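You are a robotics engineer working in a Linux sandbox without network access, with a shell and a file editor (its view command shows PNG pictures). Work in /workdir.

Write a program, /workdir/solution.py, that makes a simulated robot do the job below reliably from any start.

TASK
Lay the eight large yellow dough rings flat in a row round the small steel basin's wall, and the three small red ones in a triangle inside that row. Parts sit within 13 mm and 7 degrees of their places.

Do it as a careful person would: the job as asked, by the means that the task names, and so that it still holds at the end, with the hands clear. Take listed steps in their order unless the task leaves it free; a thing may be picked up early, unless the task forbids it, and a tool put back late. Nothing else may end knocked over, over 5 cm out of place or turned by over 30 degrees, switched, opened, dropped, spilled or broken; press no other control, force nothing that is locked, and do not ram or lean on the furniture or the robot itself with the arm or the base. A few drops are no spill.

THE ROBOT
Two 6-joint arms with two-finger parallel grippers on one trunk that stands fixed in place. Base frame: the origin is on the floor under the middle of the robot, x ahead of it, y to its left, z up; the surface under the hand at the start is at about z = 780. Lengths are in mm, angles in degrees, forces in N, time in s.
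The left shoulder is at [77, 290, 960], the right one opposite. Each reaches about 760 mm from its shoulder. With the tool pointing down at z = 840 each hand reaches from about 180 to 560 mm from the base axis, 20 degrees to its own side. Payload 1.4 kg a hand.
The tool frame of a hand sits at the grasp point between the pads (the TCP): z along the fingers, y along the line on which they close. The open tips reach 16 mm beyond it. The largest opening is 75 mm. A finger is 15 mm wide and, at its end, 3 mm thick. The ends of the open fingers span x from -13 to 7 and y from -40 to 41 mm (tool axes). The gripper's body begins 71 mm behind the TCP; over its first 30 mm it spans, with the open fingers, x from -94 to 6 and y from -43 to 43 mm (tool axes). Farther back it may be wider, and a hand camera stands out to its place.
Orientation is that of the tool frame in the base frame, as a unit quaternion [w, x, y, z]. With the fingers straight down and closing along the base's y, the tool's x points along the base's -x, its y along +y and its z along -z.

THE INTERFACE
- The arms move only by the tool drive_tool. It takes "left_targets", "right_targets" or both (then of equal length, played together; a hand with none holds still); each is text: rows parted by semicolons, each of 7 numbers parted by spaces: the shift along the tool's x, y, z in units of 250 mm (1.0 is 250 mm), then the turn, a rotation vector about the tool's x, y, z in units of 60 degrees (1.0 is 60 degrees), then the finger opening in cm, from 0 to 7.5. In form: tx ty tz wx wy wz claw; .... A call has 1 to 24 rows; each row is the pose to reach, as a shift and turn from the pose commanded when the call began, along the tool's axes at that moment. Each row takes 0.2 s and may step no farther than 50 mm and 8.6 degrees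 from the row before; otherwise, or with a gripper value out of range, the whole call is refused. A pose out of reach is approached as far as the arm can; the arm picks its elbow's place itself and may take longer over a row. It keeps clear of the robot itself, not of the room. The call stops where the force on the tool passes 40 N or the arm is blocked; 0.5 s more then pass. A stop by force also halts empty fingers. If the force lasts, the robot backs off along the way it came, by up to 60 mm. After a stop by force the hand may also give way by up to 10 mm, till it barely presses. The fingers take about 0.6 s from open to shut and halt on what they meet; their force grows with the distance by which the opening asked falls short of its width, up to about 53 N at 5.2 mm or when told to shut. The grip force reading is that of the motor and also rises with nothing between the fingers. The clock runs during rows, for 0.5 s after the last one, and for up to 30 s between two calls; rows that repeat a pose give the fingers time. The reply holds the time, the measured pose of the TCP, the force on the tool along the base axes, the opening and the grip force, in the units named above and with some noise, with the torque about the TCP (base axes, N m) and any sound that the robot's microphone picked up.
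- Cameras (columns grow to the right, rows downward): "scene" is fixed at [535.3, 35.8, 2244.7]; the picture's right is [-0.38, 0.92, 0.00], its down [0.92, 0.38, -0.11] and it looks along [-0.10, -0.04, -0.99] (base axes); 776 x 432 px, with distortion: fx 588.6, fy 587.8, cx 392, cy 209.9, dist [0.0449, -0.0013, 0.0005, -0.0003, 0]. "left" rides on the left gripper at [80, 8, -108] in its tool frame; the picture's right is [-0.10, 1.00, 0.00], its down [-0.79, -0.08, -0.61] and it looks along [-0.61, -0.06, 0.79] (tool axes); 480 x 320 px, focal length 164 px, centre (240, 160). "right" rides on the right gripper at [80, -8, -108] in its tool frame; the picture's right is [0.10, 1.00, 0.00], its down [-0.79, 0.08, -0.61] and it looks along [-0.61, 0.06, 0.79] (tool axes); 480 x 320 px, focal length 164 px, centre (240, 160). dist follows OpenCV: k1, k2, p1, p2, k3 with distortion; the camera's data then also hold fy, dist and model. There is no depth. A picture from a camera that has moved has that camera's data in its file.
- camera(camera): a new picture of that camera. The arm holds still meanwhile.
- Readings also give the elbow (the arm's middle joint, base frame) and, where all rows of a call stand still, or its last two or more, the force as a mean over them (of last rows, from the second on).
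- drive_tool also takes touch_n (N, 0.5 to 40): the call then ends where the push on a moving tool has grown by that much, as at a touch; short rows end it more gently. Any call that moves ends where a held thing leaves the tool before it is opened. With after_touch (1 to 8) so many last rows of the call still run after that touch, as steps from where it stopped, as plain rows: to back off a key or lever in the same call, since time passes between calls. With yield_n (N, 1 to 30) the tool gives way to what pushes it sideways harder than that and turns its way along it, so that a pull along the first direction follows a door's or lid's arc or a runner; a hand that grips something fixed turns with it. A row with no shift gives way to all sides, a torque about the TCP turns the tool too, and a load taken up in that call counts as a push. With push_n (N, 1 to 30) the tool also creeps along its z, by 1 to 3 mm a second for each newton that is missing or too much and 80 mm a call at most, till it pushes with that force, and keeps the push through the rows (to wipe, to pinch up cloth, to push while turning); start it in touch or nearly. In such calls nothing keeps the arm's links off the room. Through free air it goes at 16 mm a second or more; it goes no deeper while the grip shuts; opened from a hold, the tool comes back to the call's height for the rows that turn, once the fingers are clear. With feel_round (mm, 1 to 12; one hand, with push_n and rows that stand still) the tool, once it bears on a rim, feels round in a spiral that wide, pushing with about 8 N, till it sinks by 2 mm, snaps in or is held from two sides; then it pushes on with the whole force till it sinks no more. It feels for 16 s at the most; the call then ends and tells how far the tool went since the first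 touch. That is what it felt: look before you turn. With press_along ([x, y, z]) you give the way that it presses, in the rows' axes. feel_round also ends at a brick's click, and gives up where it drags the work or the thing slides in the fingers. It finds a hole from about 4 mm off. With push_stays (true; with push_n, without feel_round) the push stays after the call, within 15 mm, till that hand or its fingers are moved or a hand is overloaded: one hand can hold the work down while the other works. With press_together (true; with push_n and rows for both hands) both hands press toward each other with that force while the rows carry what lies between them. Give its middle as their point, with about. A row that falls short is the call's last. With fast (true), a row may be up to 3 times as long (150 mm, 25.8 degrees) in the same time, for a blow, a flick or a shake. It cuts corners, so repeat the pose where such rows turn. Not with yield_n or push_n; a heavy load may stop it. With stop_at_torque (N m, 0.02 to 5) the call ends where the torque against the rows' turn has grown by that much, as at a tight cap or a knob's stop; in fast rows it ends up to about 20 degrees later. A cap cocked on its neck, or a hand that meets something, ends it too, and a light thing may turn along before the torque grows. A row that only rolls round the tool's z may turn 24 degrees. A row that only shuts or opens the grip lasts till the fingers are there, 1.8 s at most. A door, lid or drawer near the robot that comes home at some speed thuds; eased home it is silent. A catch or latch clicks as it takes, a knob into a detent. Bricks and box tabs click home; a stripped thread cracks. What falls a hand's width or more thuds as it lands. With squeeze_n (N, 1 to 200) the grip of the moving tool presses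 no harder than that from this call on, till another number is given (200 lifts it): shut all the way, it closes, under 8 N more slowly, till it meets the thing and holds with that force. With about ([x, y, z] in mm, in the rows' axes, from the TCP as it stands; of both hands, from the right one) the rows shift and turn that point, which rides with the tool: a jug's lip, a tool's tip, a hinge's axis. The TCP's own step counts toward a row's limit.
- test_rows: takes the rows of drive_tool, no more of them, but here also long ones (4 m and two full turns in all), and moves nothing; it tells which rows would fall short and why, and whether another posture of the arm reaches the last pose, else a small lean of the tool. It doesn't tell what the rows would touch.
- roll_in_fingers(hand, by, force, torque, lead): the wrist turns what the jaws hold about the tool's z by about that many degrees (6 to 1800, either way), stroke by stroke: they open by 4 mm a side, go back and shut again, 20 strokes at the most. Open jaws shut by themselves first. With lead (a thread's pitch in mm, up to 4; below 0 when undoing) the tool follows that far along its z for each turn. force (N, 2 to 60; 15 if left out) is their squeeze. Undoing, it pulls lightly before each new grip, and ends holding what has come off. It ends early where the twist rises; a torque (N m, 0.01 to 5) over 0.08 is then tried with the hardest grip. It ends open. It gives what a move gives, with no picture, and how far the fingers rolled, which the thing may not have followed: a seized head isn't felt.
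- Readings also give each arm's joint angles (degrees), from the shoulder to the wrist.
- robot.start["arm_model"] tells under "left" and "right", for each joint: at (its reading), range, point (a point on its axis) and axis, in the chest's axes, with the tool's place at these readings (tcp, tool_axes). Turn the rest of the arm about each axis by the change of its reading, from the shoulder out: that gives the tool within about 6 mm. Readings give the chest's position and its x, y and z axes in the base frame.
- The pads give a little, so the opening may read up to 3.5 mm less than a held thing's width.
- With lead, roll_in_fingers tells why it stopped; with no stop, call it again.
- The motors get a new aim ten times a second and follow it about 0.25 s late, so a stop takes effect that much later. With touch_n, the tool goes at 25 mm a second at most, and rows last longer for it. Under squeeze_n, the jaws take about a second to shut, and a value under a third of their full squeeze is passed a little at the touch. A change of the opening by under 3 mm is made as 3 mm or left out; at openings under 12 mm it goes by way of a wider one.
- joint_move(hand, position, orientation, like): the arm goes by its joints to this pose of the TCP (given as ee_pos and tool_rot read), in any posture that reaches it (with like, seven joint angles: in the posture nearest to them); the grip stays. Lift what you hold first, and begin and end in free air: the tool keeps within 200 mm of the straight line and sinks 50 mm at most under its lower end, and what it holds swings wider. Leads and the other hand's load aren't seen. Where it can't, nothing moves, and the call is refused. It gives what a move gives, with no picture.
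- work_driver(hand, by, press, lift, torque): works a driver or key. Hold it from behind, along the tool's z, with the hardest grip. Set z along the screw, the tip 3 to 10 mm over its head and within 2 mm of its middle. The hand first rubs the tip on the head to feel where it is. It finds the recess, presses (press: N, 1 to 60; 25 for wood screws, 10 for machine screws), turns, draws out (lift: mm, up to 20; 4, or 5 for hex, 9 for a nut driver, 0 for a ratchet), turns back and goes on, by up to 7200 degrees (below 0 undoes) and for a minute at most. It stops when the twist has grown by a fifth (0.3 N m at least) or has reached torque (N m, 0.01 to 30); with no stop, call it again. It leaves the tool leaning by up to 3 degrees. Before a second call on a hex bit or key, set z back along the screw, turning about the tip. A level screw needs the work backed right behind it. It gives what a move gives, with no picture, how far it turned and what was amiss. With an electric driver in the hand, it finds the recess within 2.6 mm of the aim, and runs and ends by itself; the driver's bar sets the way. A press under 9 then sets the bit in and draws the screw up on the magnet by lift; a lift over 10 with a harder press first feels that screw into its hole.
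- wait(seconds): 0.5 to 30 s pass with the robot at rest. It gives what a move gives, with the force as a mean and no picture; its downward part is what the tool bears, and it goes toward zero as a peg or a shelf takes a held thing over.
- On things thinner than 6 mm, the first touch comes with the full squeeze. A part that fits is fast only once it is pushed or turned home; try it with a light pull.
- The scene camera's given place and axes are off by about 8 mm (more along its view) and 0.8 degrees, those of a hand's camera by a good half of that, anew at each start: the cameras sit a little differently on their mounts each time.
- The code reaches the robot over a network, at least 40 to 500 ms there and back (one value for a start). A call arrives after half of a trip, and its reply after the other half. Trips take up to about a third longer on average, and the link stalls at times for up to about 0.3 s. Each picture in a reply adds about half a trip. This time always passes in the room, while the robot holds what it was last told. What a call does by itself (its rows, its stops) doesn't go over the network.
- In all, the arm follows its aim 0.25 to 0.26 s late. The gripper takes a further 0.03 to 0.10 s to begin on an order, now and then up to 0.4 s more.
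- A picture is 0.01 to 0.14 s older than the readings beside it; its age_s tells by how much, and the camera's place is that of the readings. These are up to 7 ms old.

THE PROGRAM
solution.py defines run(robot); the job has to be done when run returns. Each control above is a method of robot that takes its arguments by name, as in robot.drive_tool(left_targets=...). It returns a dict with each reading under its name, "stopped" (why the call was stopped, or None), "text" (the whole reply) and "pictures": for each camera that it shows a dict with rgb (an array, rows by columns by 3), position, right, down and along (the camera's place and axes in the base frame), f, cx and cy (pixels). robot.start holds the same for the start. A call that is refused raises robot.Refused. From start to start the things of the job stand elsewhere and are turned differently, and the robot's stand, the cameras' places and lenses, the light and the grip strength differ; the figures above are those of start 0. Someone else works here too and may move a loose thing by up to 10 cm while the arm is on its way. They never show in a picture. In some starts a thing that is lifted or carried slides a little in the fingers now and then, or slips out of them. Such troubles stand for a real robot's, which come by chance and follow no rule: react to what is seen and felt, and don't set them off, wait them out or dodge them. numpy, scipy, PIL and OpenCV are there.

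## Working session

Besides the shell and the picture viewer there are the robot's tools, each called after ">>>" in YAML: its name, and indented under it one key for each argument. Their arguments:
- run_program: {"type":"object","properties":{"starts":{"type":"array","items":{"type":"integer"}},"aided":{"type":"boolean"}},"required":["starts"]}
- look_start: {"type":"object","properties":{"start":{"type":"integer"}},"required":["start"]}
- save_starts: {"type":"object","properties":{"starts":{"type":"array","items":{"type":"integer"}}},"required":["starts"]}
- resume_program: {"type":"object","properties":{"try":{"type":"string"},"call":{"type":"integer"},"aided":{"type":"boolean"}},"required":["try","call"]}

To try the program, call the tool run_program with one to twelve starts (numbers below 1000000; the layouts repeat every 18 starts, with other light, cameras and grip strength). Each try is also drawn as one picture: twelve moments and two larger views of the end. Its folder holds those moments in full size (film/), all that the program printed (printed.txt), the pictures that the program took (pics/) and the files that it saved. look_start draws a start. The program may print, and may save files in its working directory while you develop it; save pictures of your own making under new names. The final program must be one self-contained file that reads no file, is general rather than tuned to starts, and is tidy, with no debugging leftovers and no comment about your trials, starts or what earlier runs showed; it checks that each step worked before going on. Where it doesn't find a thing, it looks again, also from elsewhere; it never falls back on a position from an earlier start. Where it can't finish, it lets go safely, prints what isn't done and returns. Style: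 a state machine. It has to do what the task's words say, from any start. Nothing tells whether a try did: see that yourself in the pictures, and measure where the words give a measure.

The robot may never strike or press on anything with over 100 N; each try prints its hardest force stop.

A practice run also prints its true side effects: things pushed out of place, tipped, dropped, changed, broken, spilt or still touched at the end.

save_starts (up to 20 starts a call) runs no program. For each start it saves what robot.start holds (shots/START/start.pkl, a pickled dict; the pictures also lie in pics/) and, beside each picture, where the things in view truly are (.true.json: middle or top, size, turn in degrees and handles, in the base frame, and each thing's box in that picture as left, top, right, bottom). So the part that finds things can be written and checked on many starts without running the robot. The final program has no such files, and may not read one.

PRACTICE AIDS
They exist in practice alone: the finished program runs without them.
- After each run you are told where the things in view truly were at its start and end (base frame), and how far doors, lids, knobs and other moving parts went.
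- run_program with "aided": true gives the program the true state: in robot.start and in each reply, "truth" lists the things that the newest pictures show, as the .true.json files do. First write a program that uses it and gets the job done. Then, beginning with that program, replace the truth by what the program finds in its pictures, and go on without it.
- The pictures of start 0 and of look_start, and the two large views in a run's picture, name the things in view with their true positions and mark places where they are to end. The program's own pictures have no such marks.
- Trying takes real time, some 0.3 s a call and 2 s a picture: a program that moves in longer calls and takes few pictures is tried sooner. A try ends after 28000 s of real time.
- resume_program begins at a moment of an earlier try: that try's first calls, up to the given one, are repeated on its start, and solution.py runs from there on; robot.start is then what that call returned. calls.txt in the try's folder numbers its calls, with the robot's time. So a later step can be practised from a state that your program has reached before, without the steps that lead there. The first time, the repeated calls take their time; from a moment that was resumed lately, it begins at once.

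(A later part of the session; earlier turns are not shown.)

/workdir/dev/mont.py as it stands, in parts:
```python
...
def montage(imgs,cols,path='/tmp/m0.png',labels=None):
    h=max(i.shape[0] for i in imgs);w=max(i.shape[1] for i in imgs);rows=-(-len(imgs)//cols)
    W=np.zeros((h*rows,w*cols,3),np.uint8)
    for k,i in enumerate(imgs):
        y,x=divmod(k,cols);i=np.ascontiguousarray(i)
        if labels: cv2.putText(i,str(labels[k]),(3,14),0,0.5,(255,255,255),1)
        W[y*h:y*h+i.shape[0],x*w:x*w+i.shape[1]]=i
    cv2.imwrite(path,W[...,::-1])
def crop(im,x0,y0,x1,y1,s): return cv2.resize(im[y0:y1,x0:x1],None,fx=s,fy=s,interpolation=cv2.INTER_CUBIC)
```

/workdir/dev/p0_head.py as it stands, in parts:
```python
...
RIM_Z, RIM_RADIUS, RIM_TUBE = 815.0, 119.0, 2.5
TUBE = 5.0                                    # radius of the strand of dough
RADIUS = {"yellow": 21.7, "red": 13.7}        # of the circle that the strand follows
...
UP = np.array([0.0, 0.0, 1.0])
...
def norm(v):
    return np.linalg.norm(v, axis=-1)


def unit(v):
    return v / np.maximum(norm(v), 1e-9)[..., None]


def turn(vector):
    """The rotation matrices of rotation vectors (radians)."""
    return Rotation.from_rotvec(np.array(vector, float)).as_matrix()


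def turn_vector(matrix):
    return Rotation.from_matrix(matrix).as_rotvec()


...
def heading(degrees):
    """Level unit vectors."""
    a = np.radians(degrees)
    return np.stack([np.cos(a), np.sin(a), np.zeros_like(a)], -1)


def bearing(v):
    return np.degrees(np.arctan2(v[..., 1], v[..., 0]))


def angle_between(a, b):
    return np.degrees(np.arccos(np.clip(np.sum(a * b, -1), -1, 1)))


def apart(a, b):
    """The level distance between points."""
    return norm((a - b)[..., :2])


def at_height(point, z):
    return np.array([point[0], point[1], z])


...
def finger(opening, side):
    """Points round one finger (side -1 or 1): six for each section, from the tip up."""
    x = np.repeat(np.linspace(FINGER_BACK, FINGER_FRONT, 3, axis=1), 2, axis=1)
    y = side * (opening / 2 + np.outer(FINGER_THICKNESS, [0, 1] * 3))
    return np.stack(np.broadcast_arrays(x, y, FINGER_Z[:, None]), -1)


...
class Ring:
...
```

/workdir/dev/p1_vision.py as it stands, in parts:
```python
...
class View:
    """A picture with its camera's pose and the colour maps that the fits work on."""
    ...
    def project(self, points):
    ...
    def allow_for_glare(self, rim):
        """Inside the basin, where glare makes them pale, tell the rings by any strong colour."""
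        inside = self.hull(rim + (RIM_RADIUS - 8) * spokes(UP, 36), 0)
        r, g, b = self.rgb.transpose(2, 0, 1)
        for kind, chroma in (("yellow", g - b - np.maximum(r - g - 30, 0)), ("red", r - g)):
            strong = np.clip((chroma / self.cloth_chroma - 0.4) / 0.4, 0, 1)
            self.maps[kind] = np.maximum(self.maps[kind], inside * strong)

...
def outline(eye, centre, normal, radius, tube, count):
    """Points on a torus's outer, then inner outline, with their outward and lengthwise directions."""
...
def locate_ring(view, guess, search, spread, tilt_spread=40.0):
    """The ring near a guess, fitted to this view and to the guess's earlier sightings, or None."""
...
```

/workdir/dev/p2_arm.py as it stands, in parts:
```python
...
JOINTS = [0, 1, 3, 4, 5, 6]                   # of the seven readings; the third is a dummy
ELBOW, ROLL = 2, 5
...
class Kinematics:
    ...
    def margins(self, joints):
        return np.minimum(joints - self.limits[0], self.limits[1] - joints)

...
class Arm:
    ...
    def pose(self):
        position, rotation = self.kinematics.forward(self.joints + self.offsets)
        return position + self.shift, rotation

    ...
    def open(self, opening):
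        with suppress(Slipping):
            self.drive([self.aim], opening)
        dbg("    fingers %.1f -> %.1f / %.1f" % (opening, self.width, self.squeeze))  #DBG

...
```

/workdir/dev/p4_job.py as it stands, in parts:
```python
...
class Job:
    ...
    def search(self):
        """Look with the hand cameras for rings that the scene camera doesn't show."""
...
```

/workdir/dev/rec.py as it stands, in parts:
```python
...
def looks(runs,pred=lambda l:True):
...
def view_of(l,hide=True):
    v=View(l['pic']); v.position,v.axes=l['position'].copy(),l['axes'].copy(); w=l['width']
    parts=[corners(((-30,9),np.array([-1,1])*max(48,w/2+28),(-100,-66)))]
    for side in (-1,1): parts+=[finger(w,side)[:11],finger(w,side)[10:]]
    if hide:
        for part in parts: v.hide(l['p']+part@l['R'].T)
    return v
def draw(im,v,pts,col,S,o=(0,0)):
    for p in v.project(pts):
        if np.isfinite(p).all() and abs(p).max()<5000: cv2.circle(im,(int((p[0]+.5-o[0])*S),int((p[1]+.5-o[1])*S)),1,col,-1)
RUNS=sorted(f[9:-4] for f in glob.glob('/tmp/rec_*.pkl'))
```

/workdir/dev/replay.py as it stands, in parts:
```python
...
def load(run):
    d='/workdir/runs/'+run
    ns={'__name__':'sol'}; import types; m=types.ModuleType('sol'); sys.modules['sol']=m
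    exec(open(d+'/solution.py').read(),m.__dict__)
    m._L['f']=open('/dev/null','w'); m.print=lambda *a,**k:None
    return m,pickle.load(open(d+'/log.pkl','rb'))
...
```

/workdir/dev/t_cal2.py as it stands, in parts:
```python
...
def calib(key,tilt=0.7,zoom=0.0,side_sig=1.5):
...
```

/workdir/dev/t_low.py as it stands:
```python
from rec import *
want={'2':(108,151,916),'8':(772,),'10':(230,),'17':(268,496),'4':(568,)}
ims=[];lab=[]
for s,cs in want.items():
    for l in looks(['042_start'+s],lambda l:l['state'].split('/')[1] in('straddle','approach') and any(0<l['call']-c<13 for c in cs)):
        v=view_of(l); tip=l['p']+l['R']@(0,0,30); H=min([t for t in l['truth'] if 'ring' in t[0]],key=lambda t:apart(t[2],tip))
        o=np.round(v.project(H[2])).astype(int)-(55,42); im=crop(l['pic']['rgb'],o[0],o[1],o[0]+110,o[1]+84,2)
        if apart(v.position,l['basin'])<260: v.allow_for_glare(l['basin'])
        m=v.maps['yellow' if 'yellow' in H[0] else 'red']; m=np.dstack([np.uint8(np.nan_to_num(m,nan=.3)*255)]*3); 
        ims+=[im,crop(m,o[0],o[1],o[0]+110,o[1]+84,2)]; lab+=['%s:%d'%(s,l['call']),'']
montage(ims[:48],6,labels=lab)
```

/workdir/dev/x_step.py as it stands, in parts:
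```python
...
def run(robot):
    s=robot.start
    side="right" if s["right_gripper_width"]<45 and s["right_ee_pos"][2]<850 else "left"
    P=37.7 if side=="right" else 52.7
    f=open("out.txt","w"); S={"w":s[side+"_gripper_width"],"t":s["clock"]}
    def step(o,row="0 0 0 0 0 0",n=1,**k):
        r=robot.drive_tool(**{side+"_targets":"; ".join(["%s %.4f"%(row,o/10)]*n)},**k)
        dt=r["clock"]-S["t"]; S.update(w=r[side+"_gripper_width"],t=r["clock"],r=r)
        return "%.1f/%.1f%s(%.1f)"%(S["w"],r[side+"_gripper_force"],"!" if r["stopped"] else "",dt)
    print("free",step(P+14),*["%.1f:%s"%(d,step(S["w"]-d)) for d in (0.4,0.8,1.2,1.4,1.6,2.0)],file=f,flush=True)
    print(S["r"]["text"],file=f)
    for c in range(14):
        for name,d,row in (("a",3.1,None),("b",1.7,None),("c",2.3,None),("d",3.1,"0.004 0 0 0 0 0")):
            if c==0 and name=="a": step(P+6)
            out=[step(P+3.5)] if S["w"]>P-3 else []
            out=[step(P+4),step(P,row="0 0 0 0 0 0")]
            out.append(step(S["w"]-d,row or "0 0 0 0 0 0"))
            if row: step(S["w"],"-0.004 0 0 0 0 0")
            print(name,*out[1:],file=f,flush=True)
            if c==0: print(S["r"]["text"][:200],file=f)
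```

View /tmp/m0.png

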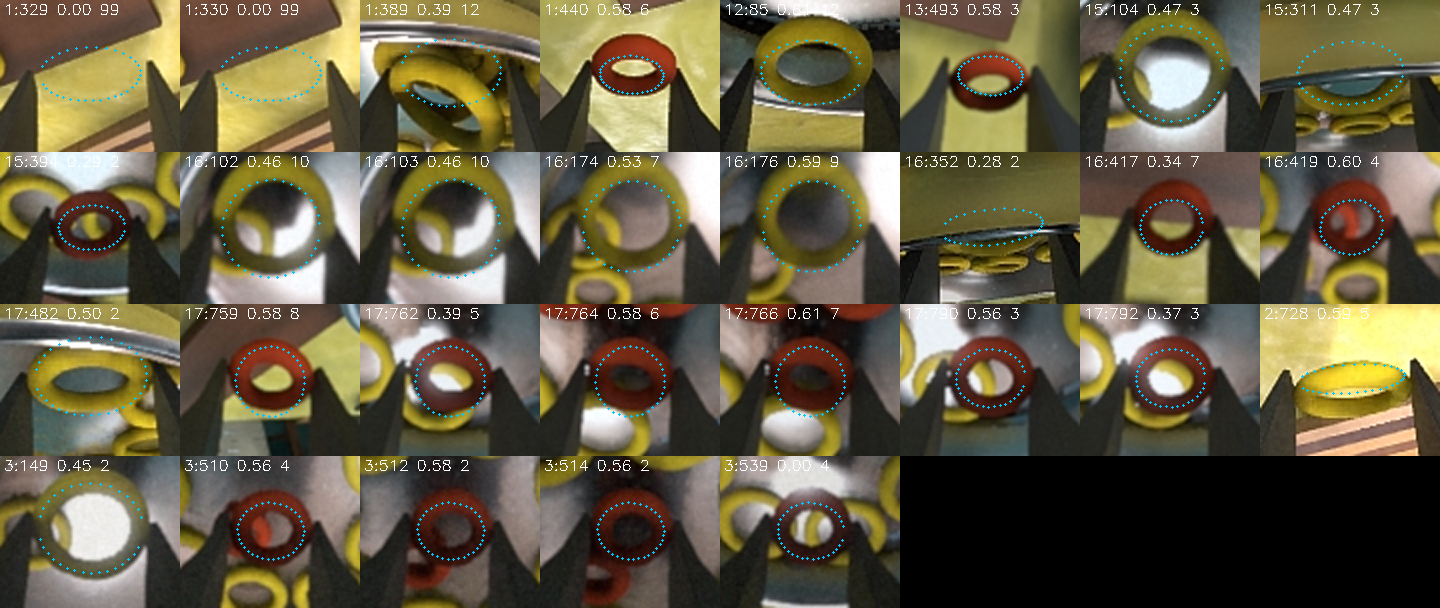

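```bash
cd /workdir/dev && sed -i "s/if 'ring' in t\[0\]/if 'dough' in t[0]/; s/o=np.round(v.project(H\[2\])).astype(int)-(55,42);/o=np.clip(np.round(v.project(H[2])).astype(int)-(55,42),0,(370,236));/" t_low.py && export OMP_NUM_THREADS=1 && python t_low.py && echo ok
```

```text
ok
```

View /tmp/m0.png

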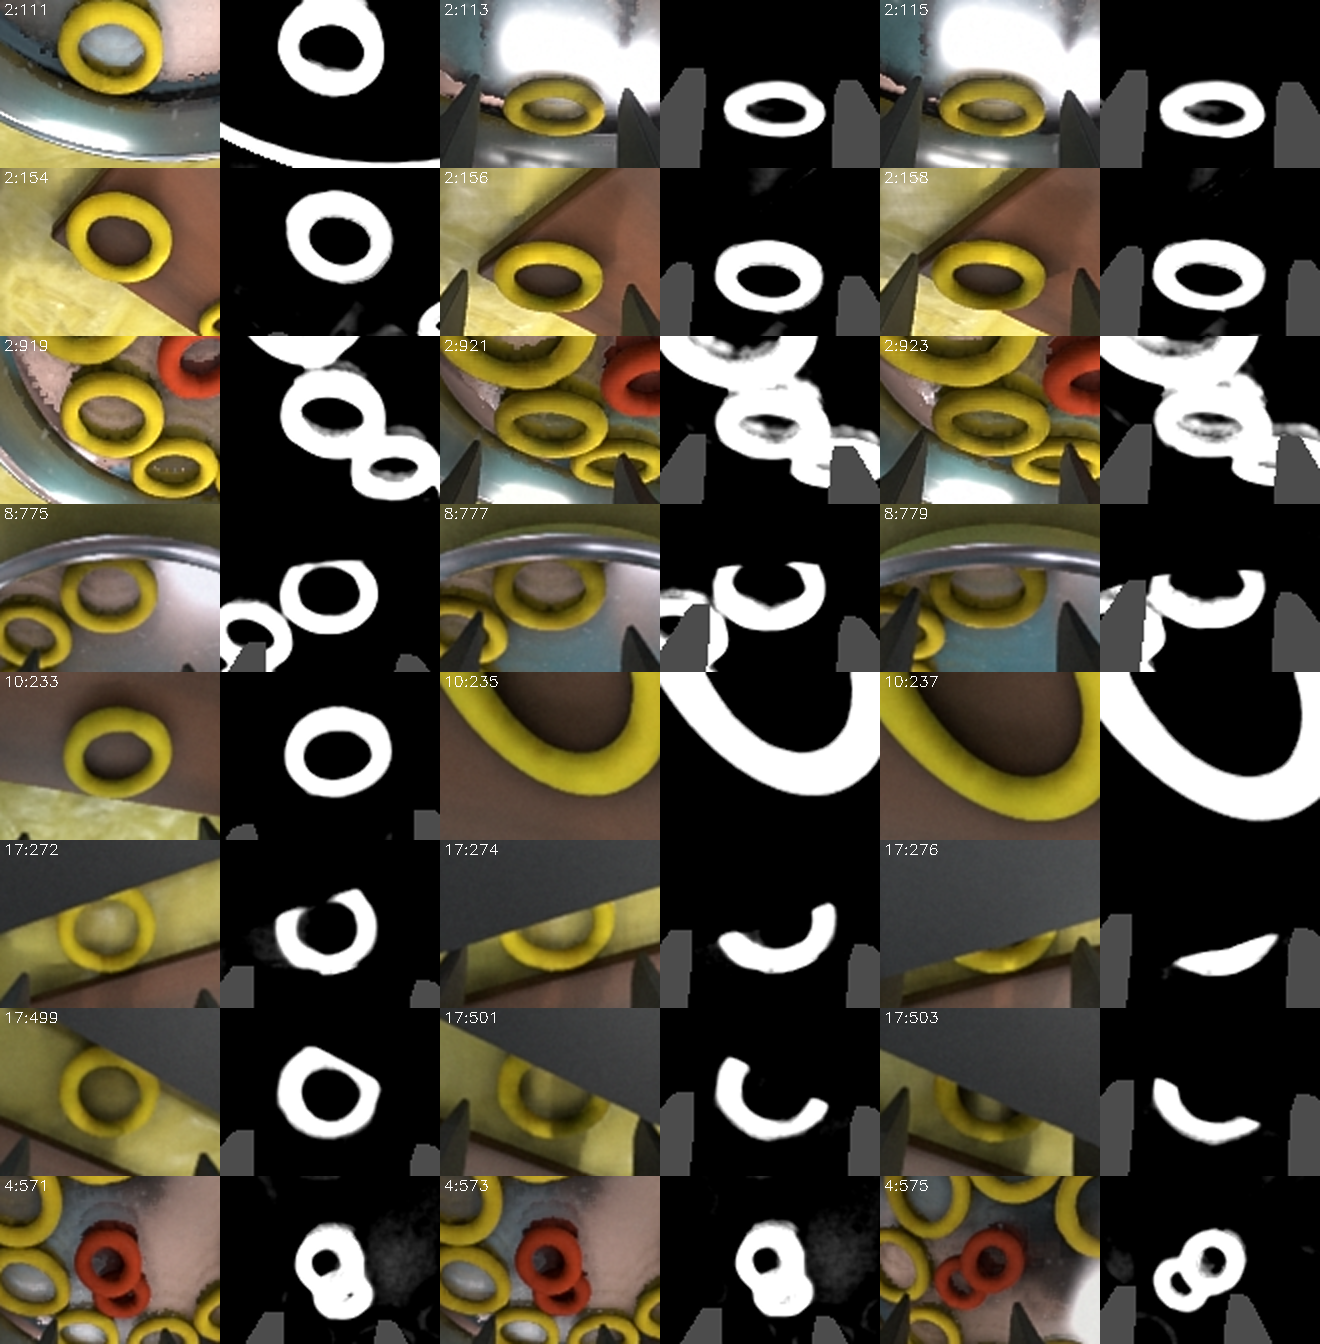

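```bash
cd /workdir && grep -A9 -E "APPROACH.*call=(108|151|916)$" runs/042_start2/dbg.txt | cut -c1-200;  grep -B3 -A12 -E "APPROACH.*call=(615|633|651)$" runs/042_start17/dbg.txt | grep -vE "table|in basin|fingers"| cut -c1-200; grep -h "low .* miss .* d \[" runs/042_start*/dbg.txt | python -c "
import sys,re,numpy as np
D=np.array([[int(re.search(r'low (\d+)',l).group(1))]+[float(x) for x in re.search(r' d \[(.*?)\]',l).group(1).split()] for l in sys.stdin if 'NONE' not in l])
for h in (26,13): k=D[:,0]==h; print(h,k.sum(),np.percentile(np.hypot(D[k,1],D[k,2]),[50,75,90,95,100]))"
```

```text
== APPROACH t=220 call=108
    fingers 61.4 -> 62.0 / 0.1
  hover d [ -7.   -3.2 -12.3] tilt 2 dir 2 q 0.72 guess tilt 0 dir 0 true d [ 1.3 -1.1  0. ] tilt 0
== GRASP t=232 call=112
  low 26 miss [15.6 -1.6  6.6] NONE guess tilt 0 dir 0 true d [ 1.3 -1.1  0. ] tilt 0
  low 13 miss [ 5.4 -0.   1.1] NONE guess tilt 0 dir 0 true d [ 1.3 -1.1  0. ] tilt 0
    fingers 61.4 -> 62.0 / 0.0
== SURVEY t=239 call=118
  table [ 572.4 -149.3] 11 placed 0 phase {'yellow': 0, 'red': 0} basin err [-1.3  2. ] TRUE r67.2/a-4/z789.0/t0
   in basin r66.8/a-5
--
== APPROACH t=294 call=151
    fingers 69.4 -> 69.0 / 0.1
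  hover d [-1.1  3.  -8.6] tilt 4 dir -32 q 0.88 guess tilt 0 dir 0 true d [ 0.2 -0.4  0. ] tilt 0
== GRASP t=306 call=155
  low 26 miss [ 3.4 -1.1  2.3] NONE guess tilt 0 dir 0 true d [ 0.2 -0.4  0. ] tilt 0
  low 13 miss [0.8 2.7 0.4] NONE guess tilt 0 dir 0 true d [ 0.2 -0.4  0. ] tilt 0
    fingers 69.4 -> 69.0 / 0.1
== SURVEY t=313 call=161
  table [ 572.4 -149.3] 11 placed 0 phase {'yellow': 0, 'red': 0} basin err [-1.3  1.9] TRUE 
   in basin 
--
== APPROACH t=1678 call=916
    fingers 61.4 -> 59.7 / 0.1
  hover d [ 2.2  0.8 -3.8] tilt 4 dir 29 q 0.71 guess tilt 0 dir 0 true d [ 1.6 -1.   0. ] tilt 0
== GRASP t=1689 call=920
  low 26 miss [ 4.2 -1.6  3.4] NONE guess tilt 0 dir 0 true d [ 1.6 -1.   0. ] tilt 0
  low 13 miss [-1.6  0.6  0. ] NONE guess tilt 0 dir 0 true d [ 1.6 -1.   0. ] tilt 0
    fingers 61.4 -> 59.7 / 0.2
== SURVEY t=1697 call=926
Traceback (most recent call last):
  File "solution.py", line 1764, in run
== DECIDE t=1199 call=615
  transfer right red [ 283.7 -364.9  792.2] tilt 32 -> [ 388.5 -237.5  789. ]  cost 0.9 slant 15 wrist [-14.5  10.1  -6.6] tries 0
== APPROACH t=1199 call=615
  hover d [ 3.4 -1.  -1.2] tilt 35 dir -175 q 0.82 guess tilt 32 dir 171 true d [-0.9  0.1 -0.2] tilt 30
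  transfer right red [ 283.7 -364.9  792.8] tilt 35 -> [ 388.5 -237.5  789. ]  cost 1.0 slant 10 wrist [-19.2  14.3   9.6] tries 1
  hover d [ 4.   0.9 -3.1] tilt 37 dir 180 q 0.80 guess tilt 35 dir -175 true d [-0.9  0.1 -0.8] tilt 30
== GRASP t=1214 call=621
  low 26 miss [0.  0.2 0.2] d [ 3.9  1.  -1.7] tilt 35 dir 154 q 0.77 guess tilt 37 dir 180 true d [-0.9  0.1 -1.3] tilt 30
  low 13 miss [1.9 2.3 0.4] d [ 1.6 -0.7 -0.7] tilt 29 dir 168 q 0.73 guess tilt 37 dir 180 true d [-0.9  0.1 -1.3] tilt 30
  down [ 4.2  2.4 -9.9] True bend 23
== SURVEY t=1227 call=630
== DECIDE t=1231 call=633
  transfer right red [ 283.6 -365.1  793.3] tilt 37 -> [ 388.5 -237.5  789. ]  cost 1.1 slant 15 wrist [-17.4  13.9   5.3] tries 1
== APPROACH t=1231 call=633
  hover d [ 3.8  0.8 -2.1] tilt 44 dir 158 q 0.82 guess tilt 37 dir 180 true d [-0.8  0.3 -1.3] tilt 30
  transfer right red [ 283.6 -365.1  794.5] tilt 44 -> [ 388.5 -237.5  789. ]  cost 1.9 slant 20 wrist [-22.8   1.9 -11.2] tries 2
  hover d [ 2.2 -2.6 -3.6] tilt 47 dir 154 q 0.83 guess tilt 44 dir 158 true d [-0.8  0.3 -2.5] tilt 30
== GRASP t=1244 call=639
  low 26 miss [ 1.7  0.4 -0.7] d [ 7.1 -0.8 -4.7] tilt 54 dir 155 q 0.79 guess tilt 47 dir 154 true d [-0.8  0.3 -3. ] tilt 30
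  low 13 miss [2.4 0.1 0.9] d [ 6.6 -3.  -4.4] tilt 53 dir 152 q 0.72 guess tilt 47 dir 154 true d [-0.8  0.3 -3. ] tilt 30
  down [  5.1  -1.9 -13.4] True bend 19
== SURVEY t=1256 call=648
== DECIDE t=1261 call=651
  transfer right red [ 283.7 -365.2  795. ] tilt 47 -> [ 388.5 -237.5  789. ]  cost 2.3 slant 25 wrist [-21.4   3.5 -14.5] tries 2
== APPROACH t=1261 call=651
  hover d [ 1.2 -0.7 -1.7] tilt 53 dir 143 q 0.82 guess tilt 47 dir 154 true d [-0.9  0.4 -3. ] tilt 30
  transfer right red [ 283.7 -365.2  795.9] tilt 53 -> [ 388.5 -237.5  789. ]  cost 3.1 slant 25 wrist [-25.9  -7.9 -25.1] tries 3
  hover d [ 3.1 -2.9 -4.5] tilt 55 dir 139 q 0.75 guess tilt 53 dir 143 true d [-0.9  0.4 -3.9] tilt 30
== GRASP t=1274 call=657
  low 26 miss [ 1.2 -1.  -0.7] d [ 7.4 -2.7 -5.3] tilt 62 dir 139 q 0.68 guess tilt 55 dir 139 true d [-0.9  0.4 -4.3] tilt 30
  low 13 miss [ 0.8 -2.2 -3.5] d [ 6.3 -4.9 -5.4] tilt 62 dir 139 q 0.64 guess tilt 55 dir 139 true d [-0.9  0.4 -4.3] tilt 30
  STOPPED drive_tool stopped in row 4 (right hand): the force on the tool changed by as much as was asked; the 
    stop at 15.1
  down [ -3.4  -2.7 -27.5] True bend 17
== SURVEY t=1288 call=668
26 207 [ 1.22065556  1.88679623  2.81886288  4.35240017 11.69144987]
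13 205 [0.94339811 1.74642492 2.97186764 3.98648041 9.99049548]
```

```bash
cd /workdir/dev && cat > t_low2.py <<'E'
from rec import *
ims=[];lab=[]
for l in looks(['042_start17'],lambda l:615<l['call']<668):
    v=view_of(l); tip=l['p']+l['R']@(0,0,30); H=min([t for t in l['truth'] if 'dough' in t[0]],key=lambda t:apart(t[2],tip))
    o=np.clip(np.round(v.project(H[2])).astype(int)-(36,28),0,(370,236)); im=crop(l['pic']['rgb'],o[0],o[1],o[0]+72,o[1]+56,3)
    m=v.maps['red']; m=np.dstack([np.uint8(np.nan_to_num(m,nan=.3)*255)]*3); m=crop(m,o[0],o[1],o[0]+72,o[1]+56,3)
    g=Ring('red',H[2],turn(np.radians(30)*heading(171+90))@UP); s=locate_ring(v,g,15.0,(10,10,5))
    if s: draw(m,v,outline(v.position,s.centre,s.normal,s.radius,TUBE,30)[0],(255,0,0),3,o); print(l['call'],l['state'],s.centre-H[2],'tilt %.0f dir %.0f q %.2f'%(s.tilt,bearing(s.normal),s.quality),'view angle %.0f'%angle_between(g.normal,unit(v.position-g.centre)))
    ims+=[im,m]; lab+=['%d'%l['call'],'']
print(H[4])
montage(ims[:24],6,labels=lab)
E
export OMP_NUM_THREADS=1; python t_low2.py
```

```text
618 look/approach [ 3.4 -0.4 -0.1] tilt 45 dir 151 q 0.84 view angle 5
620 look/approach [ 4.5  1.1 -1.9] tilt 42 dir 160 q 0.81 view angle 11
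622 look/straddle [4.1 0.8 0.2] tilt 31 dir 152 q 0.80 view angle 21
624 look/straddle [ 2.7 -0.7  0.4] tilt 28 dir 149 q 0.74 view angle 24
636 look/approach [ 4.4  0.5 -0.7] tilt 45 dir 158 q 0.81 view angle 8
638 look/approach [ 2.7 -3.  -0.6] tilt 37 dir 175 q 0.82 view angle 12
640 look/straddle [ 6.9 -0.9 -0.5] tilt 33 dir 163 q 0.84 view angle 20
642 look/straddle [ 6.  -3.  -0.4] tilt 35 dir 156 q 0.74 view angle 24
654 look/approach [ 3.6 -2.2 -0.4] tilt 37 dir 178 q 0.79 view angle 11
656 look/approach [ 3.3 -3.1  0.9] tilt 32 dir 171 q 0.76 view angle 19
658 look/straddle [ 7.4 -3.   0.1] tilt 37 dir 168 q 0.73 view angle 26
660 look/straddle [ 6.1 -4.9  0.2] tilt 35 dir 165 q 0.71 view angle 30
{'name': 'small red dough ring', 'centre': [281.0, -362.0, 792.0], 'size': [38.0, 38.0, 10.0], 'yaw': 26.0, 'tilt': 30, 'foot_top_z': [774.0, 810.0]}
```

View /tmp/m0.png

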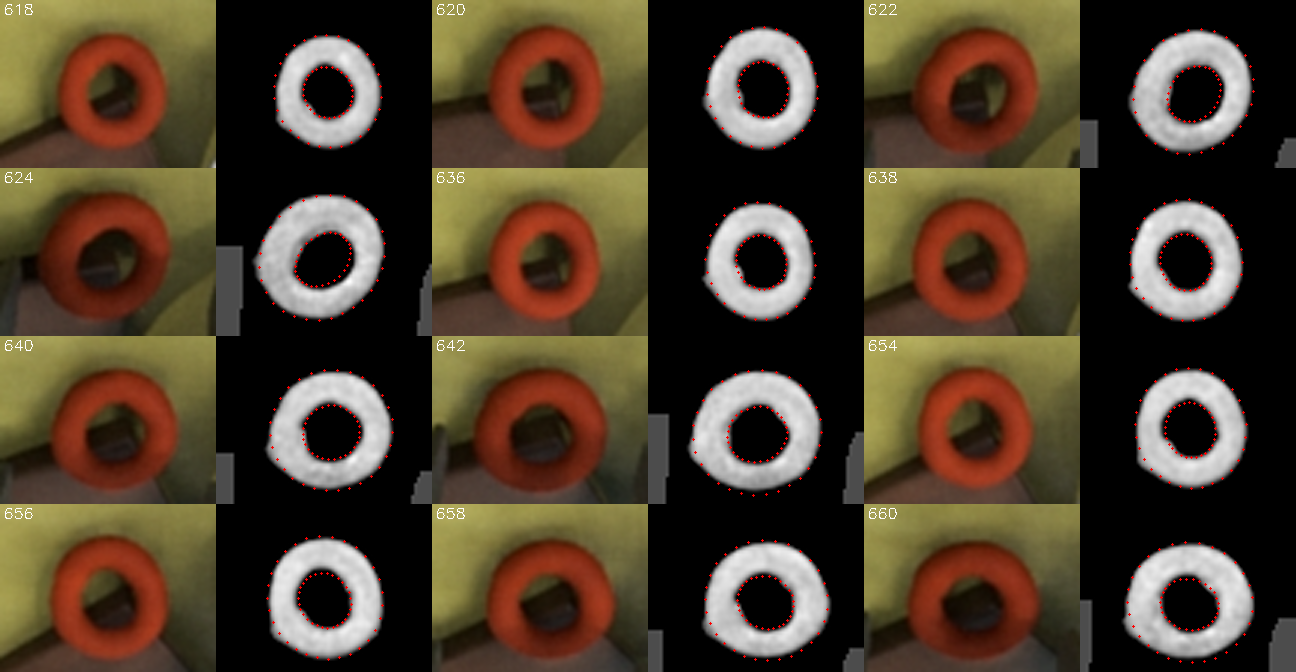

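```bash
cd /workdir/dev && cat > t_low3.py <<'E'
from rec import *
for l in looks(['042_start2'],lambda l:l['call'] in (111,113,115,154,156,158,919,921,923)):
    v=view_of(l); tip=l['p']+l['R']@(0,0,30); H=min([t for t in l['truth'] if 'dough' in t[0]],key=lambda t:apart(t[2],tip))
    if apart(v.position,l['basin'])<260: v.allow_for_glare(l['basin'])
    g=Ring('yellow',H[2]); out=[]
    for search in (7.5,15,25):
        s=locate_ring(v,g,search,(10,10,5),8.0); out.append(s and '%s t%.0f q%.2f'%(s.centre-H[2],s.tilt,s.quality))
    print(l['call'],l['side'],out,'elev %.0f'%np.degrees(np.arcsin(unit(v.position-H[2])[2])),'slant %.0f'%angle_between(-l['R'][:,2],UP),l['offsets'],l['shift'])
E
export OMP_NUM_THREADS=1; python t_low3.py
```

```text
111 right [None, '[ -8.4  -2.1 -12.2] t2 q0.72', '[ -8.4  -2.1 -12.2] t2 q0.72'] elev 46 slant 30 [-0.9  1.4 -2.2 -2.5 -0.7  1. ] [-5.8  3.9  0.7]
113 right [None, '[25.2 10.6  0.2] t3 q0.76', '[26.3 11.  -0.4] t3 q0.76'] elev 32 slant 25 [-0.9  1.4 -2.2 -2.5 -0.7  1. ] [5.7 8.1 7.5]
115 right ['[25.6  9.6  0.7] t3 q0.69', None, '[27.1 10.2 -0.1] t3 q0.73'] elev 31 slant 26 [-0.9  1.4 -2.2 -2.5 -0.7  1. ] [5.7 8.1 7.5]
154 right ['[-0.9  3.7 -9.3] t2 q0.88', '[-0.9  3.7 -9.3] t2 q0.88', '[-0.9  3.7 -9.3] t2 q0.88'] elev 48 slant 25 [-0.6  0.3 -0.3 -4.3 -0.5  1.1] [-5.3  1.8 -0. ]
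156 right [None, '[12.3 10.1  4.4] t1 q0.77', '[12.5 10.2  4.3] t1 q0.77'] elev 40 slant 22 [-0.6  0.3 -0.3 -4.3 -0.5  1.1] [-1.5  0.8  4.7]
158 right [None, '[13.2  9.4  4.4] t3 q0.72', '[13.4  9.6  4.1] t2 q0.72'] elev 37 slant 22 [-0.6  0.3 -0.3 -4.3 -0.5  1.1] [-1.5  0.8  4.7]
919 right ['[ 0.3  1.3 -3.4] t5 q0.70', '[ 0.3  1.3 -3.4] t5 q0.70', '[ 0.3  1.3 -3.4] t5 q0.70'] elev 46 slant 30 [-0.   1.2 -1.  -2.5 -0.2  1.9] [ 1.2 -2.8  6.4]
921 right [None, None, None] elev 33 slant 29 [-0.   1.2 -1.  -2.5 -0.2  1.9] [-0.1 -2.2  8.5]
923 right [None, None, None] elev 31 slant 29 [-0.   1.2 -1.  -2.5 -0.2  1.9] [-0.1 -2.2  8.5]
```

```bash
cd /workdir/dev && cat > t_low4.py <<'E'
from t_cal2 import *
arms={k:calib(k,0.4,0) for k in M}
rows=[]
for run in RUNS:
  prev=None
  st,log=pickle.load(open('/workdir/runs/%s/log.pkl'%run,'rb'))
  for l in looks([run],lambda l:l['state'] in('look/approach','look/straddle')):
    arm=arms[run,l['side']]; arm.joints=l['joints']; v=view_of(l); p,R=arm.pose(); v.position,v.axes=p+R@arm.mount,R@arm.mount_axes
    tip=p+R@(0,0,16); C=[t for t in l['truth'] if 'dough' in t[0]]
    if not C: continue
    H=min(C,key=lambda t:apart(t[2],tip))
    if H[3]>5 or apart(H[2],tip)>30: prev=None; continue
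    if apart(v.position,l['basin'])<260: v.allow_for_glare(l['basin'])
    s=locate_ring(v,Ring('red' if 'red' in H[0] else 'yellow',H[2]),20,(10,10,10),5.0)
    if not s: prev=None; continue
    ray=unit(s.centre-v.position); d=s.centre-H[2]; side=d-ray*(d@ray); bend=arm.kinematics.margins(l['joints'])[ELBOW]+7
    if l['state']=='look/straddle' and prev and prev[0]==l['call']-2 and prev[3]=='look/approach':
        rows.append((run,l['call'],l['side'],prev[1],d,prev[2],bend,prev[4],side,log[l['call']-1][2][l['side']+'_joint angles'],log[l['call']-3][2][l['side']+'_joint angles']))
    prev=(l['call'],d,bend,l['state'],side)
rows.sort(key=lambda r:-norm(r[8]-r[7]))
print(len(rows),np.percentile([norm(r[8]-r[7]) for r in rows],[50,75,90,95]))
for r in rows[:14]: print(r[0][9:],r[1],r[2][0],'hover',r[3],'low',r[4],'bend %.0f %.0f'%(r[5],r[6]),np.array(r[10]),np.array(r[9]))
E
export OMP_NUM_THREADS=1; python t_low4.py
```

```text
152 [1.1 1.4 1.9 2.3]
2 113 r hover [-3.1 -1.8 -8.5] low [16.4  6.1 -1.6] bend 17 33 [15.4 65.1  0.  31.8 56.2 91.3  0.5] [14.2 63.9  0.  47.2 47.4 91.5  0.2]
2 156 r hover [ 0.6  2.5 -6.8] low [9.6 9.5 3. ] bend 16 22 [35.7 65.2  0.  30.7 63.  88.3 -2.7] [34.6 66.6  0.  36.9 58.5 89.8 -2.9]
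2 126 r hover [ 2.6  0.9 -2.9] low [11.2  3.6  2. ] bend 18 26 [15.5 65.   0.  33.2 56.1 91.3  0.6] [14.3 66.4  0.  40.2 49.  91.5  0.7]
2 230 r hover [ 4.4  4.1 -1.4] low [10.1  7.6  3.7] bend 16 21 [35.1 66.3  0.  30.4 63.5 95.2  8.2] [36.2 67.1  0.  35.3 58.5 95.4  8.5]
12 101 r hover [9.7 8.4 5.2] low [10.2 10.5  3.6] bend 35 37 [12.7 57.3  0.  49.5 47.4 85.3 -7. ] [12.1 60.7  0.  51.6 43.2 85.2 -7.3]
16 124 r hover [-4.6  1.3  4.5] low [-6.4  2.9  4.4] bend 28 30 [53.8 59.8  0.  42.2 59.6 89.  -5.4] [52.8 61.5  0.  44.7 55.2 89.3 -5.6]
4 287 r hover [ 1.7  3.1 15.1] low [ 2.2  2.7 16.6] bend 26 30 [73.4 60.6  0.  40.6 51.2 89.  -1.8] [72.2 62.1  0.  44.2 46.3 89.6 -1.8]
4 203 r hover [ 2.9  3.5 14.9] low [ 2.4  3.7 16. ] bend 27 30 [73.5 60.2  0.  41.4 50.5 88.9 -1.7] [71.9 61.6  0.  44.5 46.1 89.3 -2.2]
2 318 r hover [ 5.2 -1.6  2.8] low [ 4.  -0.1  2.2] bend 28 32 [ 0.9 59.9  0.  42.1 55.5 90.4 -1.9] [-0.2 62.2  0.  46.1 49.  90.1 -1.9]
12 131 r hover [15.9  9.1  7.7] low [17.1  9.3  8.9] bend 19 19 [13.4 65.1  0.  33.8 61.3 92.1  4.1] [14.  69.5  0.  33.1 56.4 92.2  4.1]
8 551 r hover [2.5 6.2 7.5] low [6.6 7.5 3.5] bend 14 22 [ 24.2  66.5   0.   29.6  57.4 106.3  27.9] [ 24.   67.6   0.   37.1  49.8 106.3  27.3]
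12 190 r hover [9.6 9.1 3.8] low [8.2 9.9 5.2] bend 37 38 [13.4 56.6  0.  51.4 47.1 85.8 -6.9] [12.5 60.3  0.  52.4 42.5 85.6 -7.2]
3 117 r hover [1.4 0.8 1.6] low [ 1.3 -0.7 -0.1] bend 64 69 [ 17.   40.3   0.   77.8  61.2  87.7 -80.2] [ 17.4  42.3   0.   82.4  54.7  87.7 -80.1]
8 522 r hover [1.8 5.2 7.3] low [6.  6.6 4. ] bend 17 24 [ 24.   65.1   0.   32.3  56.  106.   27.6] [ 24.   66.9   0.   39.   48.2 106.2  27.6]
```

```bash
cd /workdir/dev && cat > t_low5.py <<'E'
from t_cal2 import *
arms={k:calib(k,0.4,0) for k in M if k[0]=='042_start2'}
ims=[];lab=[]
st,log=pickle.load(open('/workdir/runs/042_start2/log.pkl','rb'))
for l in looks(['042_start2'],lambda l:l['call'] in (111,113,154,156)):
    arm=arms['042_start2',l['side']]; arm.joints=l['joints']; v=view_of(l); p,R=arm.pose(); v.position,v.axes=p+R@arm.mount,R@arm.mount_axes
    im=crop(l['pic']['rgb'],0,0,480,320,1.5)
    for t in l['truth']:
        if 'dough' in t[0]: draw(im,v,outline(v.position,t[2],UP,RADIUS['red' if 'red' in t[0] else 'yellow'],TUBE,30)[0],(0,200,255),1.5)
        else: draw(im,v,outline(v.position,at_height(t[2],RIM_Z),UP,RIM_RADIUS,RIM_TUBE,120)[0][:120],(255,0,255),1.5)
    for s in (-1,1): draw(im,v,p+finger(l['width'],s)[0]@R.T,(0,255,0),1.5)
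    ims.append(im);lab.append(l['call']); r=log[l['call']-1][2]
    print(l['call'],l['pic'].get('age_s'),r['right_ee_pos'],r['right_wrist_force'],r['right_wrist_torque'],r['right_elbow'],r['text'][:200].replace('\n',' '))
montage(ims,2,labels=lab)
E
export OMP_NUM_THREADS=1; python t_low5.py
```

```text
111 0.08 [619.4, -150.0, 866.5] [1.1, -0.3, 2.3] [0.0, 0.09, 0.07] [310.1, -230.9, 1071.0] clock: 231.6 left_ee_pos: [127.1, 556.4, 1008.0] left_tool_rot: [-0.003, -0.613, 0.79, 0.008] left_wrist_force: [-0.1, 0.3, -0.1] left_mean force: [-0.03, 0.15, -0.16] left_wrist_torque: [0.02, 0.0, 0
113 0.095 [598.4, -168.1, 803.9] [-4.5, -0.3, 0.8] [0.06, 0.08, -0.03] [309.0, -237.1, 1076.0] clock: 234.1 left_ee_pos: [127.1, 556.4, 1008.0] left_tool_rot: [-0.003, -0.613, 0.79, 0.008] left_wrist_force: [-0.4, -0.3, -0.2] left_mean force: [0.03, -0.02, -0.27] left_wrist_torque: [-0.02, -0.0
154 0.079 [509.5, 25.9, 865.4] [1.5, 0.2, 0.5] [0.03, 0.03, -0.02] [270.9, -149.0, 1070.9] clock: 305.6 left_ee_pos: [127.0, 556.4, 1008.1] left_tool_rot: [-0.003, -0.613, 0.79, 0.008] left_wrist_force: [0.1, -0.9, 0.6] left_mean force: [-0.02, -0.01, -0.05] left_wrist_torque: [0.01, -0.01,
156 0.103 [511.0, 9.6, 823.6] [-2.5, -1.4, 1.2] [0.02, 0.08, 0.02] [276.0, -151.0, 1064.9] clock: 308.0 left_ee_pos: [127.0, 556.4, 1008.1] left_tool_rot: [-0.003, -0.613, 0.79, 0.008] left_wrist_force: [1.1, -0.7, 0.0] left_mean force: [0.04, 0.16, 0.03] left_wrist_torque: [-0.02, 0.01, 0.
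```

View /tmp/m0.png

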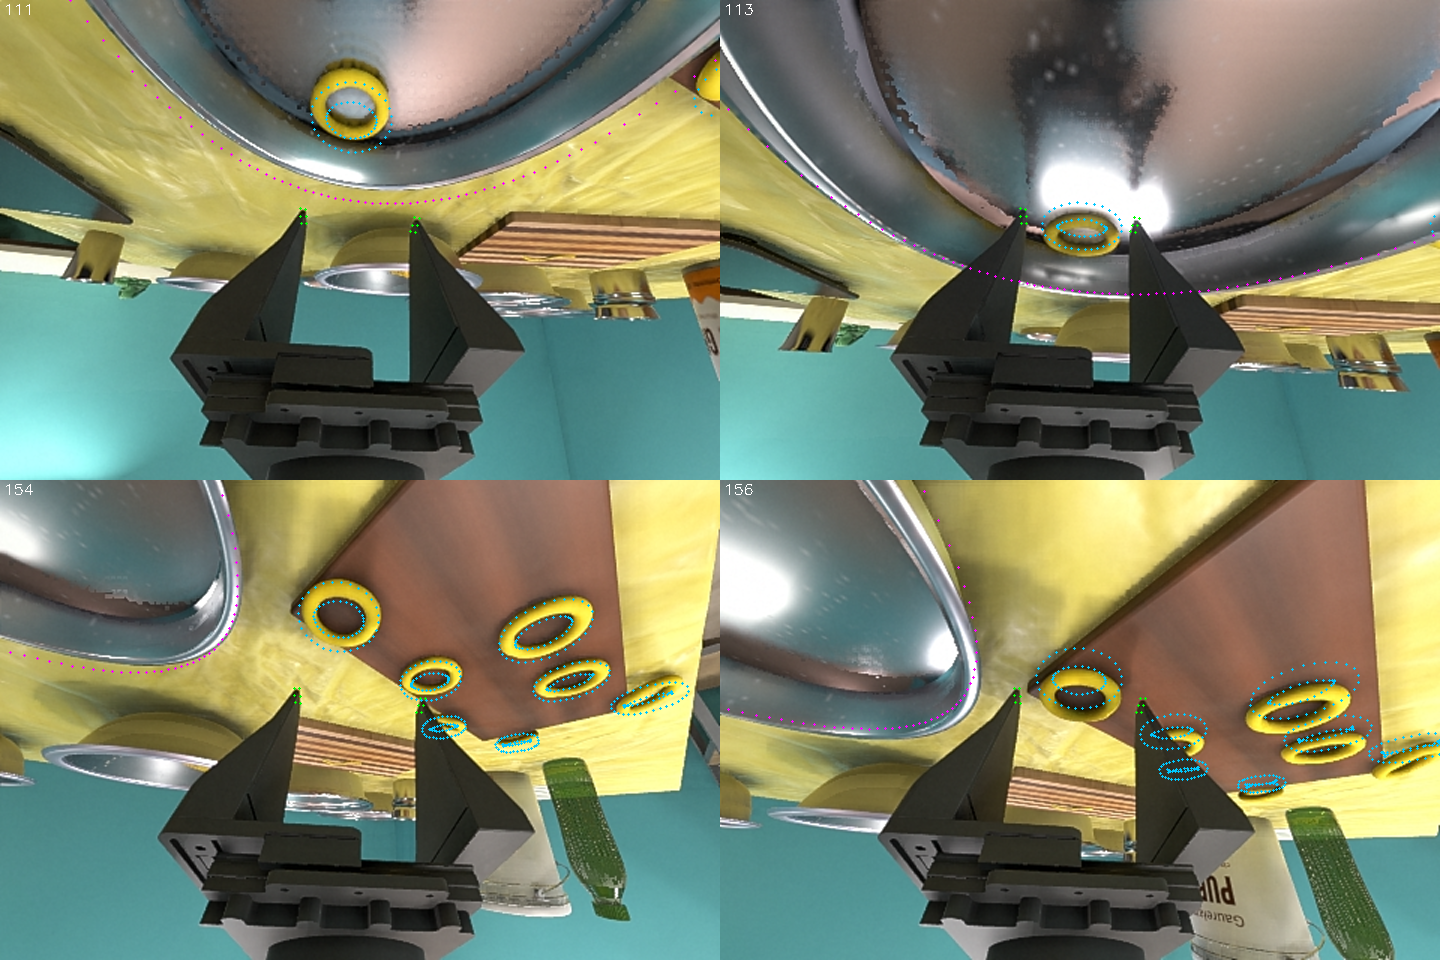

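```bash
cd /workdir/dev && cat > t_pitch.py <<'E'
from t_cal2 import *
run=sys.argv[1]; side=sys.argv[2]; hi=int(sys.argv[3])
arm=calib((run,side),0.4,0)
st,log=pickle.load(open('/workdir/runs/%s/log.pkl'%run,'rb'))
for l in looks([run],lambda l:l['side']==side and l['call']<hi):
    arm.joints=l['joints']; v=view_of(l); p,R=arm.pose(); v.position,v.axes=p+R@arm.mount,R@arm.mount_axes
    P=[];Q=[];W=[]
    for t in l['truth']:
        if 'dough' in t[0] and t[3]<3 and t[1][2]<798 and norm(t[2]-v.position)<330 and apart(t[2],l['basin'])>119:
            px=v.project(t[2])
            if not(10<px[0]<470 and 10<px[1]<310): continue
            s=locate_ring(v,Ring('red' if 'red' in t[0] else 'yellow',t[2]),20,(20,20,10),5.0)
            if s and s.quality>0.65: P.append((s.centre-v.position)@v.axes);Q.append(t[2])
    if len(P)<3: continue
    P,Q=np.array(P),np.array(Q); f=unit(at_height(v.axes[:,2],0)); F=np.array([f,np.cross(UP,f),UP])
    def mis(x):
        A=turn(np.radians(x[:3])@F)@v.axes; L=(Q-v.position-x[3:]@F)@A
        return np.r_[(np.cross(unit(L),unit(P))*164/0.6).ravel(),(norm(L)-norm(P))/(norm(P)**2/6000),x/(5,5,5,20,20,20)]
    x=least_squares(mis,np.zeros(6),loss='soft_l1'); r=log[l['call']-1][2]; raw=View(l['pic'])
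    Rr=Rotation.from_quat(np.roll(r[side+'_tool_rot'],-1)).as_matrix()
    print(l['call'],l['state'][5:12],len(P),'rot',x.x[:3],'pos',x.x[3:],'joints',np.array(r[side+'_joint angles'])[JOINTS],'moved %.1f'%np.degrees(norm(turn_vector(Rr.T@raw.axes@l['mount_axes'].T))))
E
export OMP_NUM_THREADS=1; python t_pitch.py 042_start2 right 330
```

```text
80 approac 5 rot [-1.4 -0.7 -0.4] pos [-4.1 -2.7 -6. ] joints [ 45.1  55.6  51.6  68.4 107.7  65.9] moved 0.1
82 straddl 4 rot [-0.9 -0.4 -0.3] pos [-2.2 -3.9 -5.6] joints [ 43.5  58.   52.6  63.3 107.7  65. ] moved 0.1
84 straddl 4 rot [-1.  -0.3 -0.3] pos [-2.8 -3.4 -5.7] joints [ 44.6  57.9  54.2  61.9 107.8  65.6] moved 0.1
93 grasp 3 rot [-1.7 -1.  -0.3] pos [-5.5 -1.7 -5.9] joints [ 44.4  56.7  45.6  71.8 107.7  65.5] moved 0.1
154 approac 4 rot [-1.  -1.  -0.4] pos [-3.7  1.6  3.4] joints [35.7 65.2 30.7 63.  88.3 -2.7] moved 0.3
167 approac 3 rot [-0.7  0.5  0.1] pos [-9.5 -0.6 -6.2] joints [48.8 57.  49.7 47.9 93.6  4.7] moved 0.2
169 straddl 3 rot [0.2 0.  1.4] pos [-13.2  -4.2  -6.1] joints [50.2 60.3 50.3 42.6 93.9  5.1] moved 0.3
171 straddl 3 rot [-0.4  0.   0.2] pos [-10.7  -1.9  -7.1] joints [49.3 60.9 50.5 41.3 93.9  5.1] moved 0.2
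228 approac 4 rot [-1.  -1.  -0.4] pos [-7.4  1.6 -1.4] joints [35.1 66.3 30.4 63.5 95.2  8.2] moved 0.4
230 straddl 4 rot [ 0.7 -0.5 -3. ] pos [-11.1   3.2  -9.7] joints [36.2 67.1 35.3 58.5 95.4  8.5] moved 0.2
232 straddl 3 rot [-1.7 -0.3 -0.6] pos [-11.1   0.9  -5.8] joints [35.4 68.2 35.5 54.8 95.2  8.7] moved 0.2
258 approac 3 rot [-2.3  0.7 -0.8] pos [-8.2  3.1 -2.1] joints [41.6 52.4 56.5 51.2 97.9 13.9] moved 0.1
260 straddl 4 rot [-1.5  0.4 -0.5] pos [-7.9  1.2 -3.8] joints [42.4 55.5 56.8 47.7 97.9 14.2] moved 0.2
```

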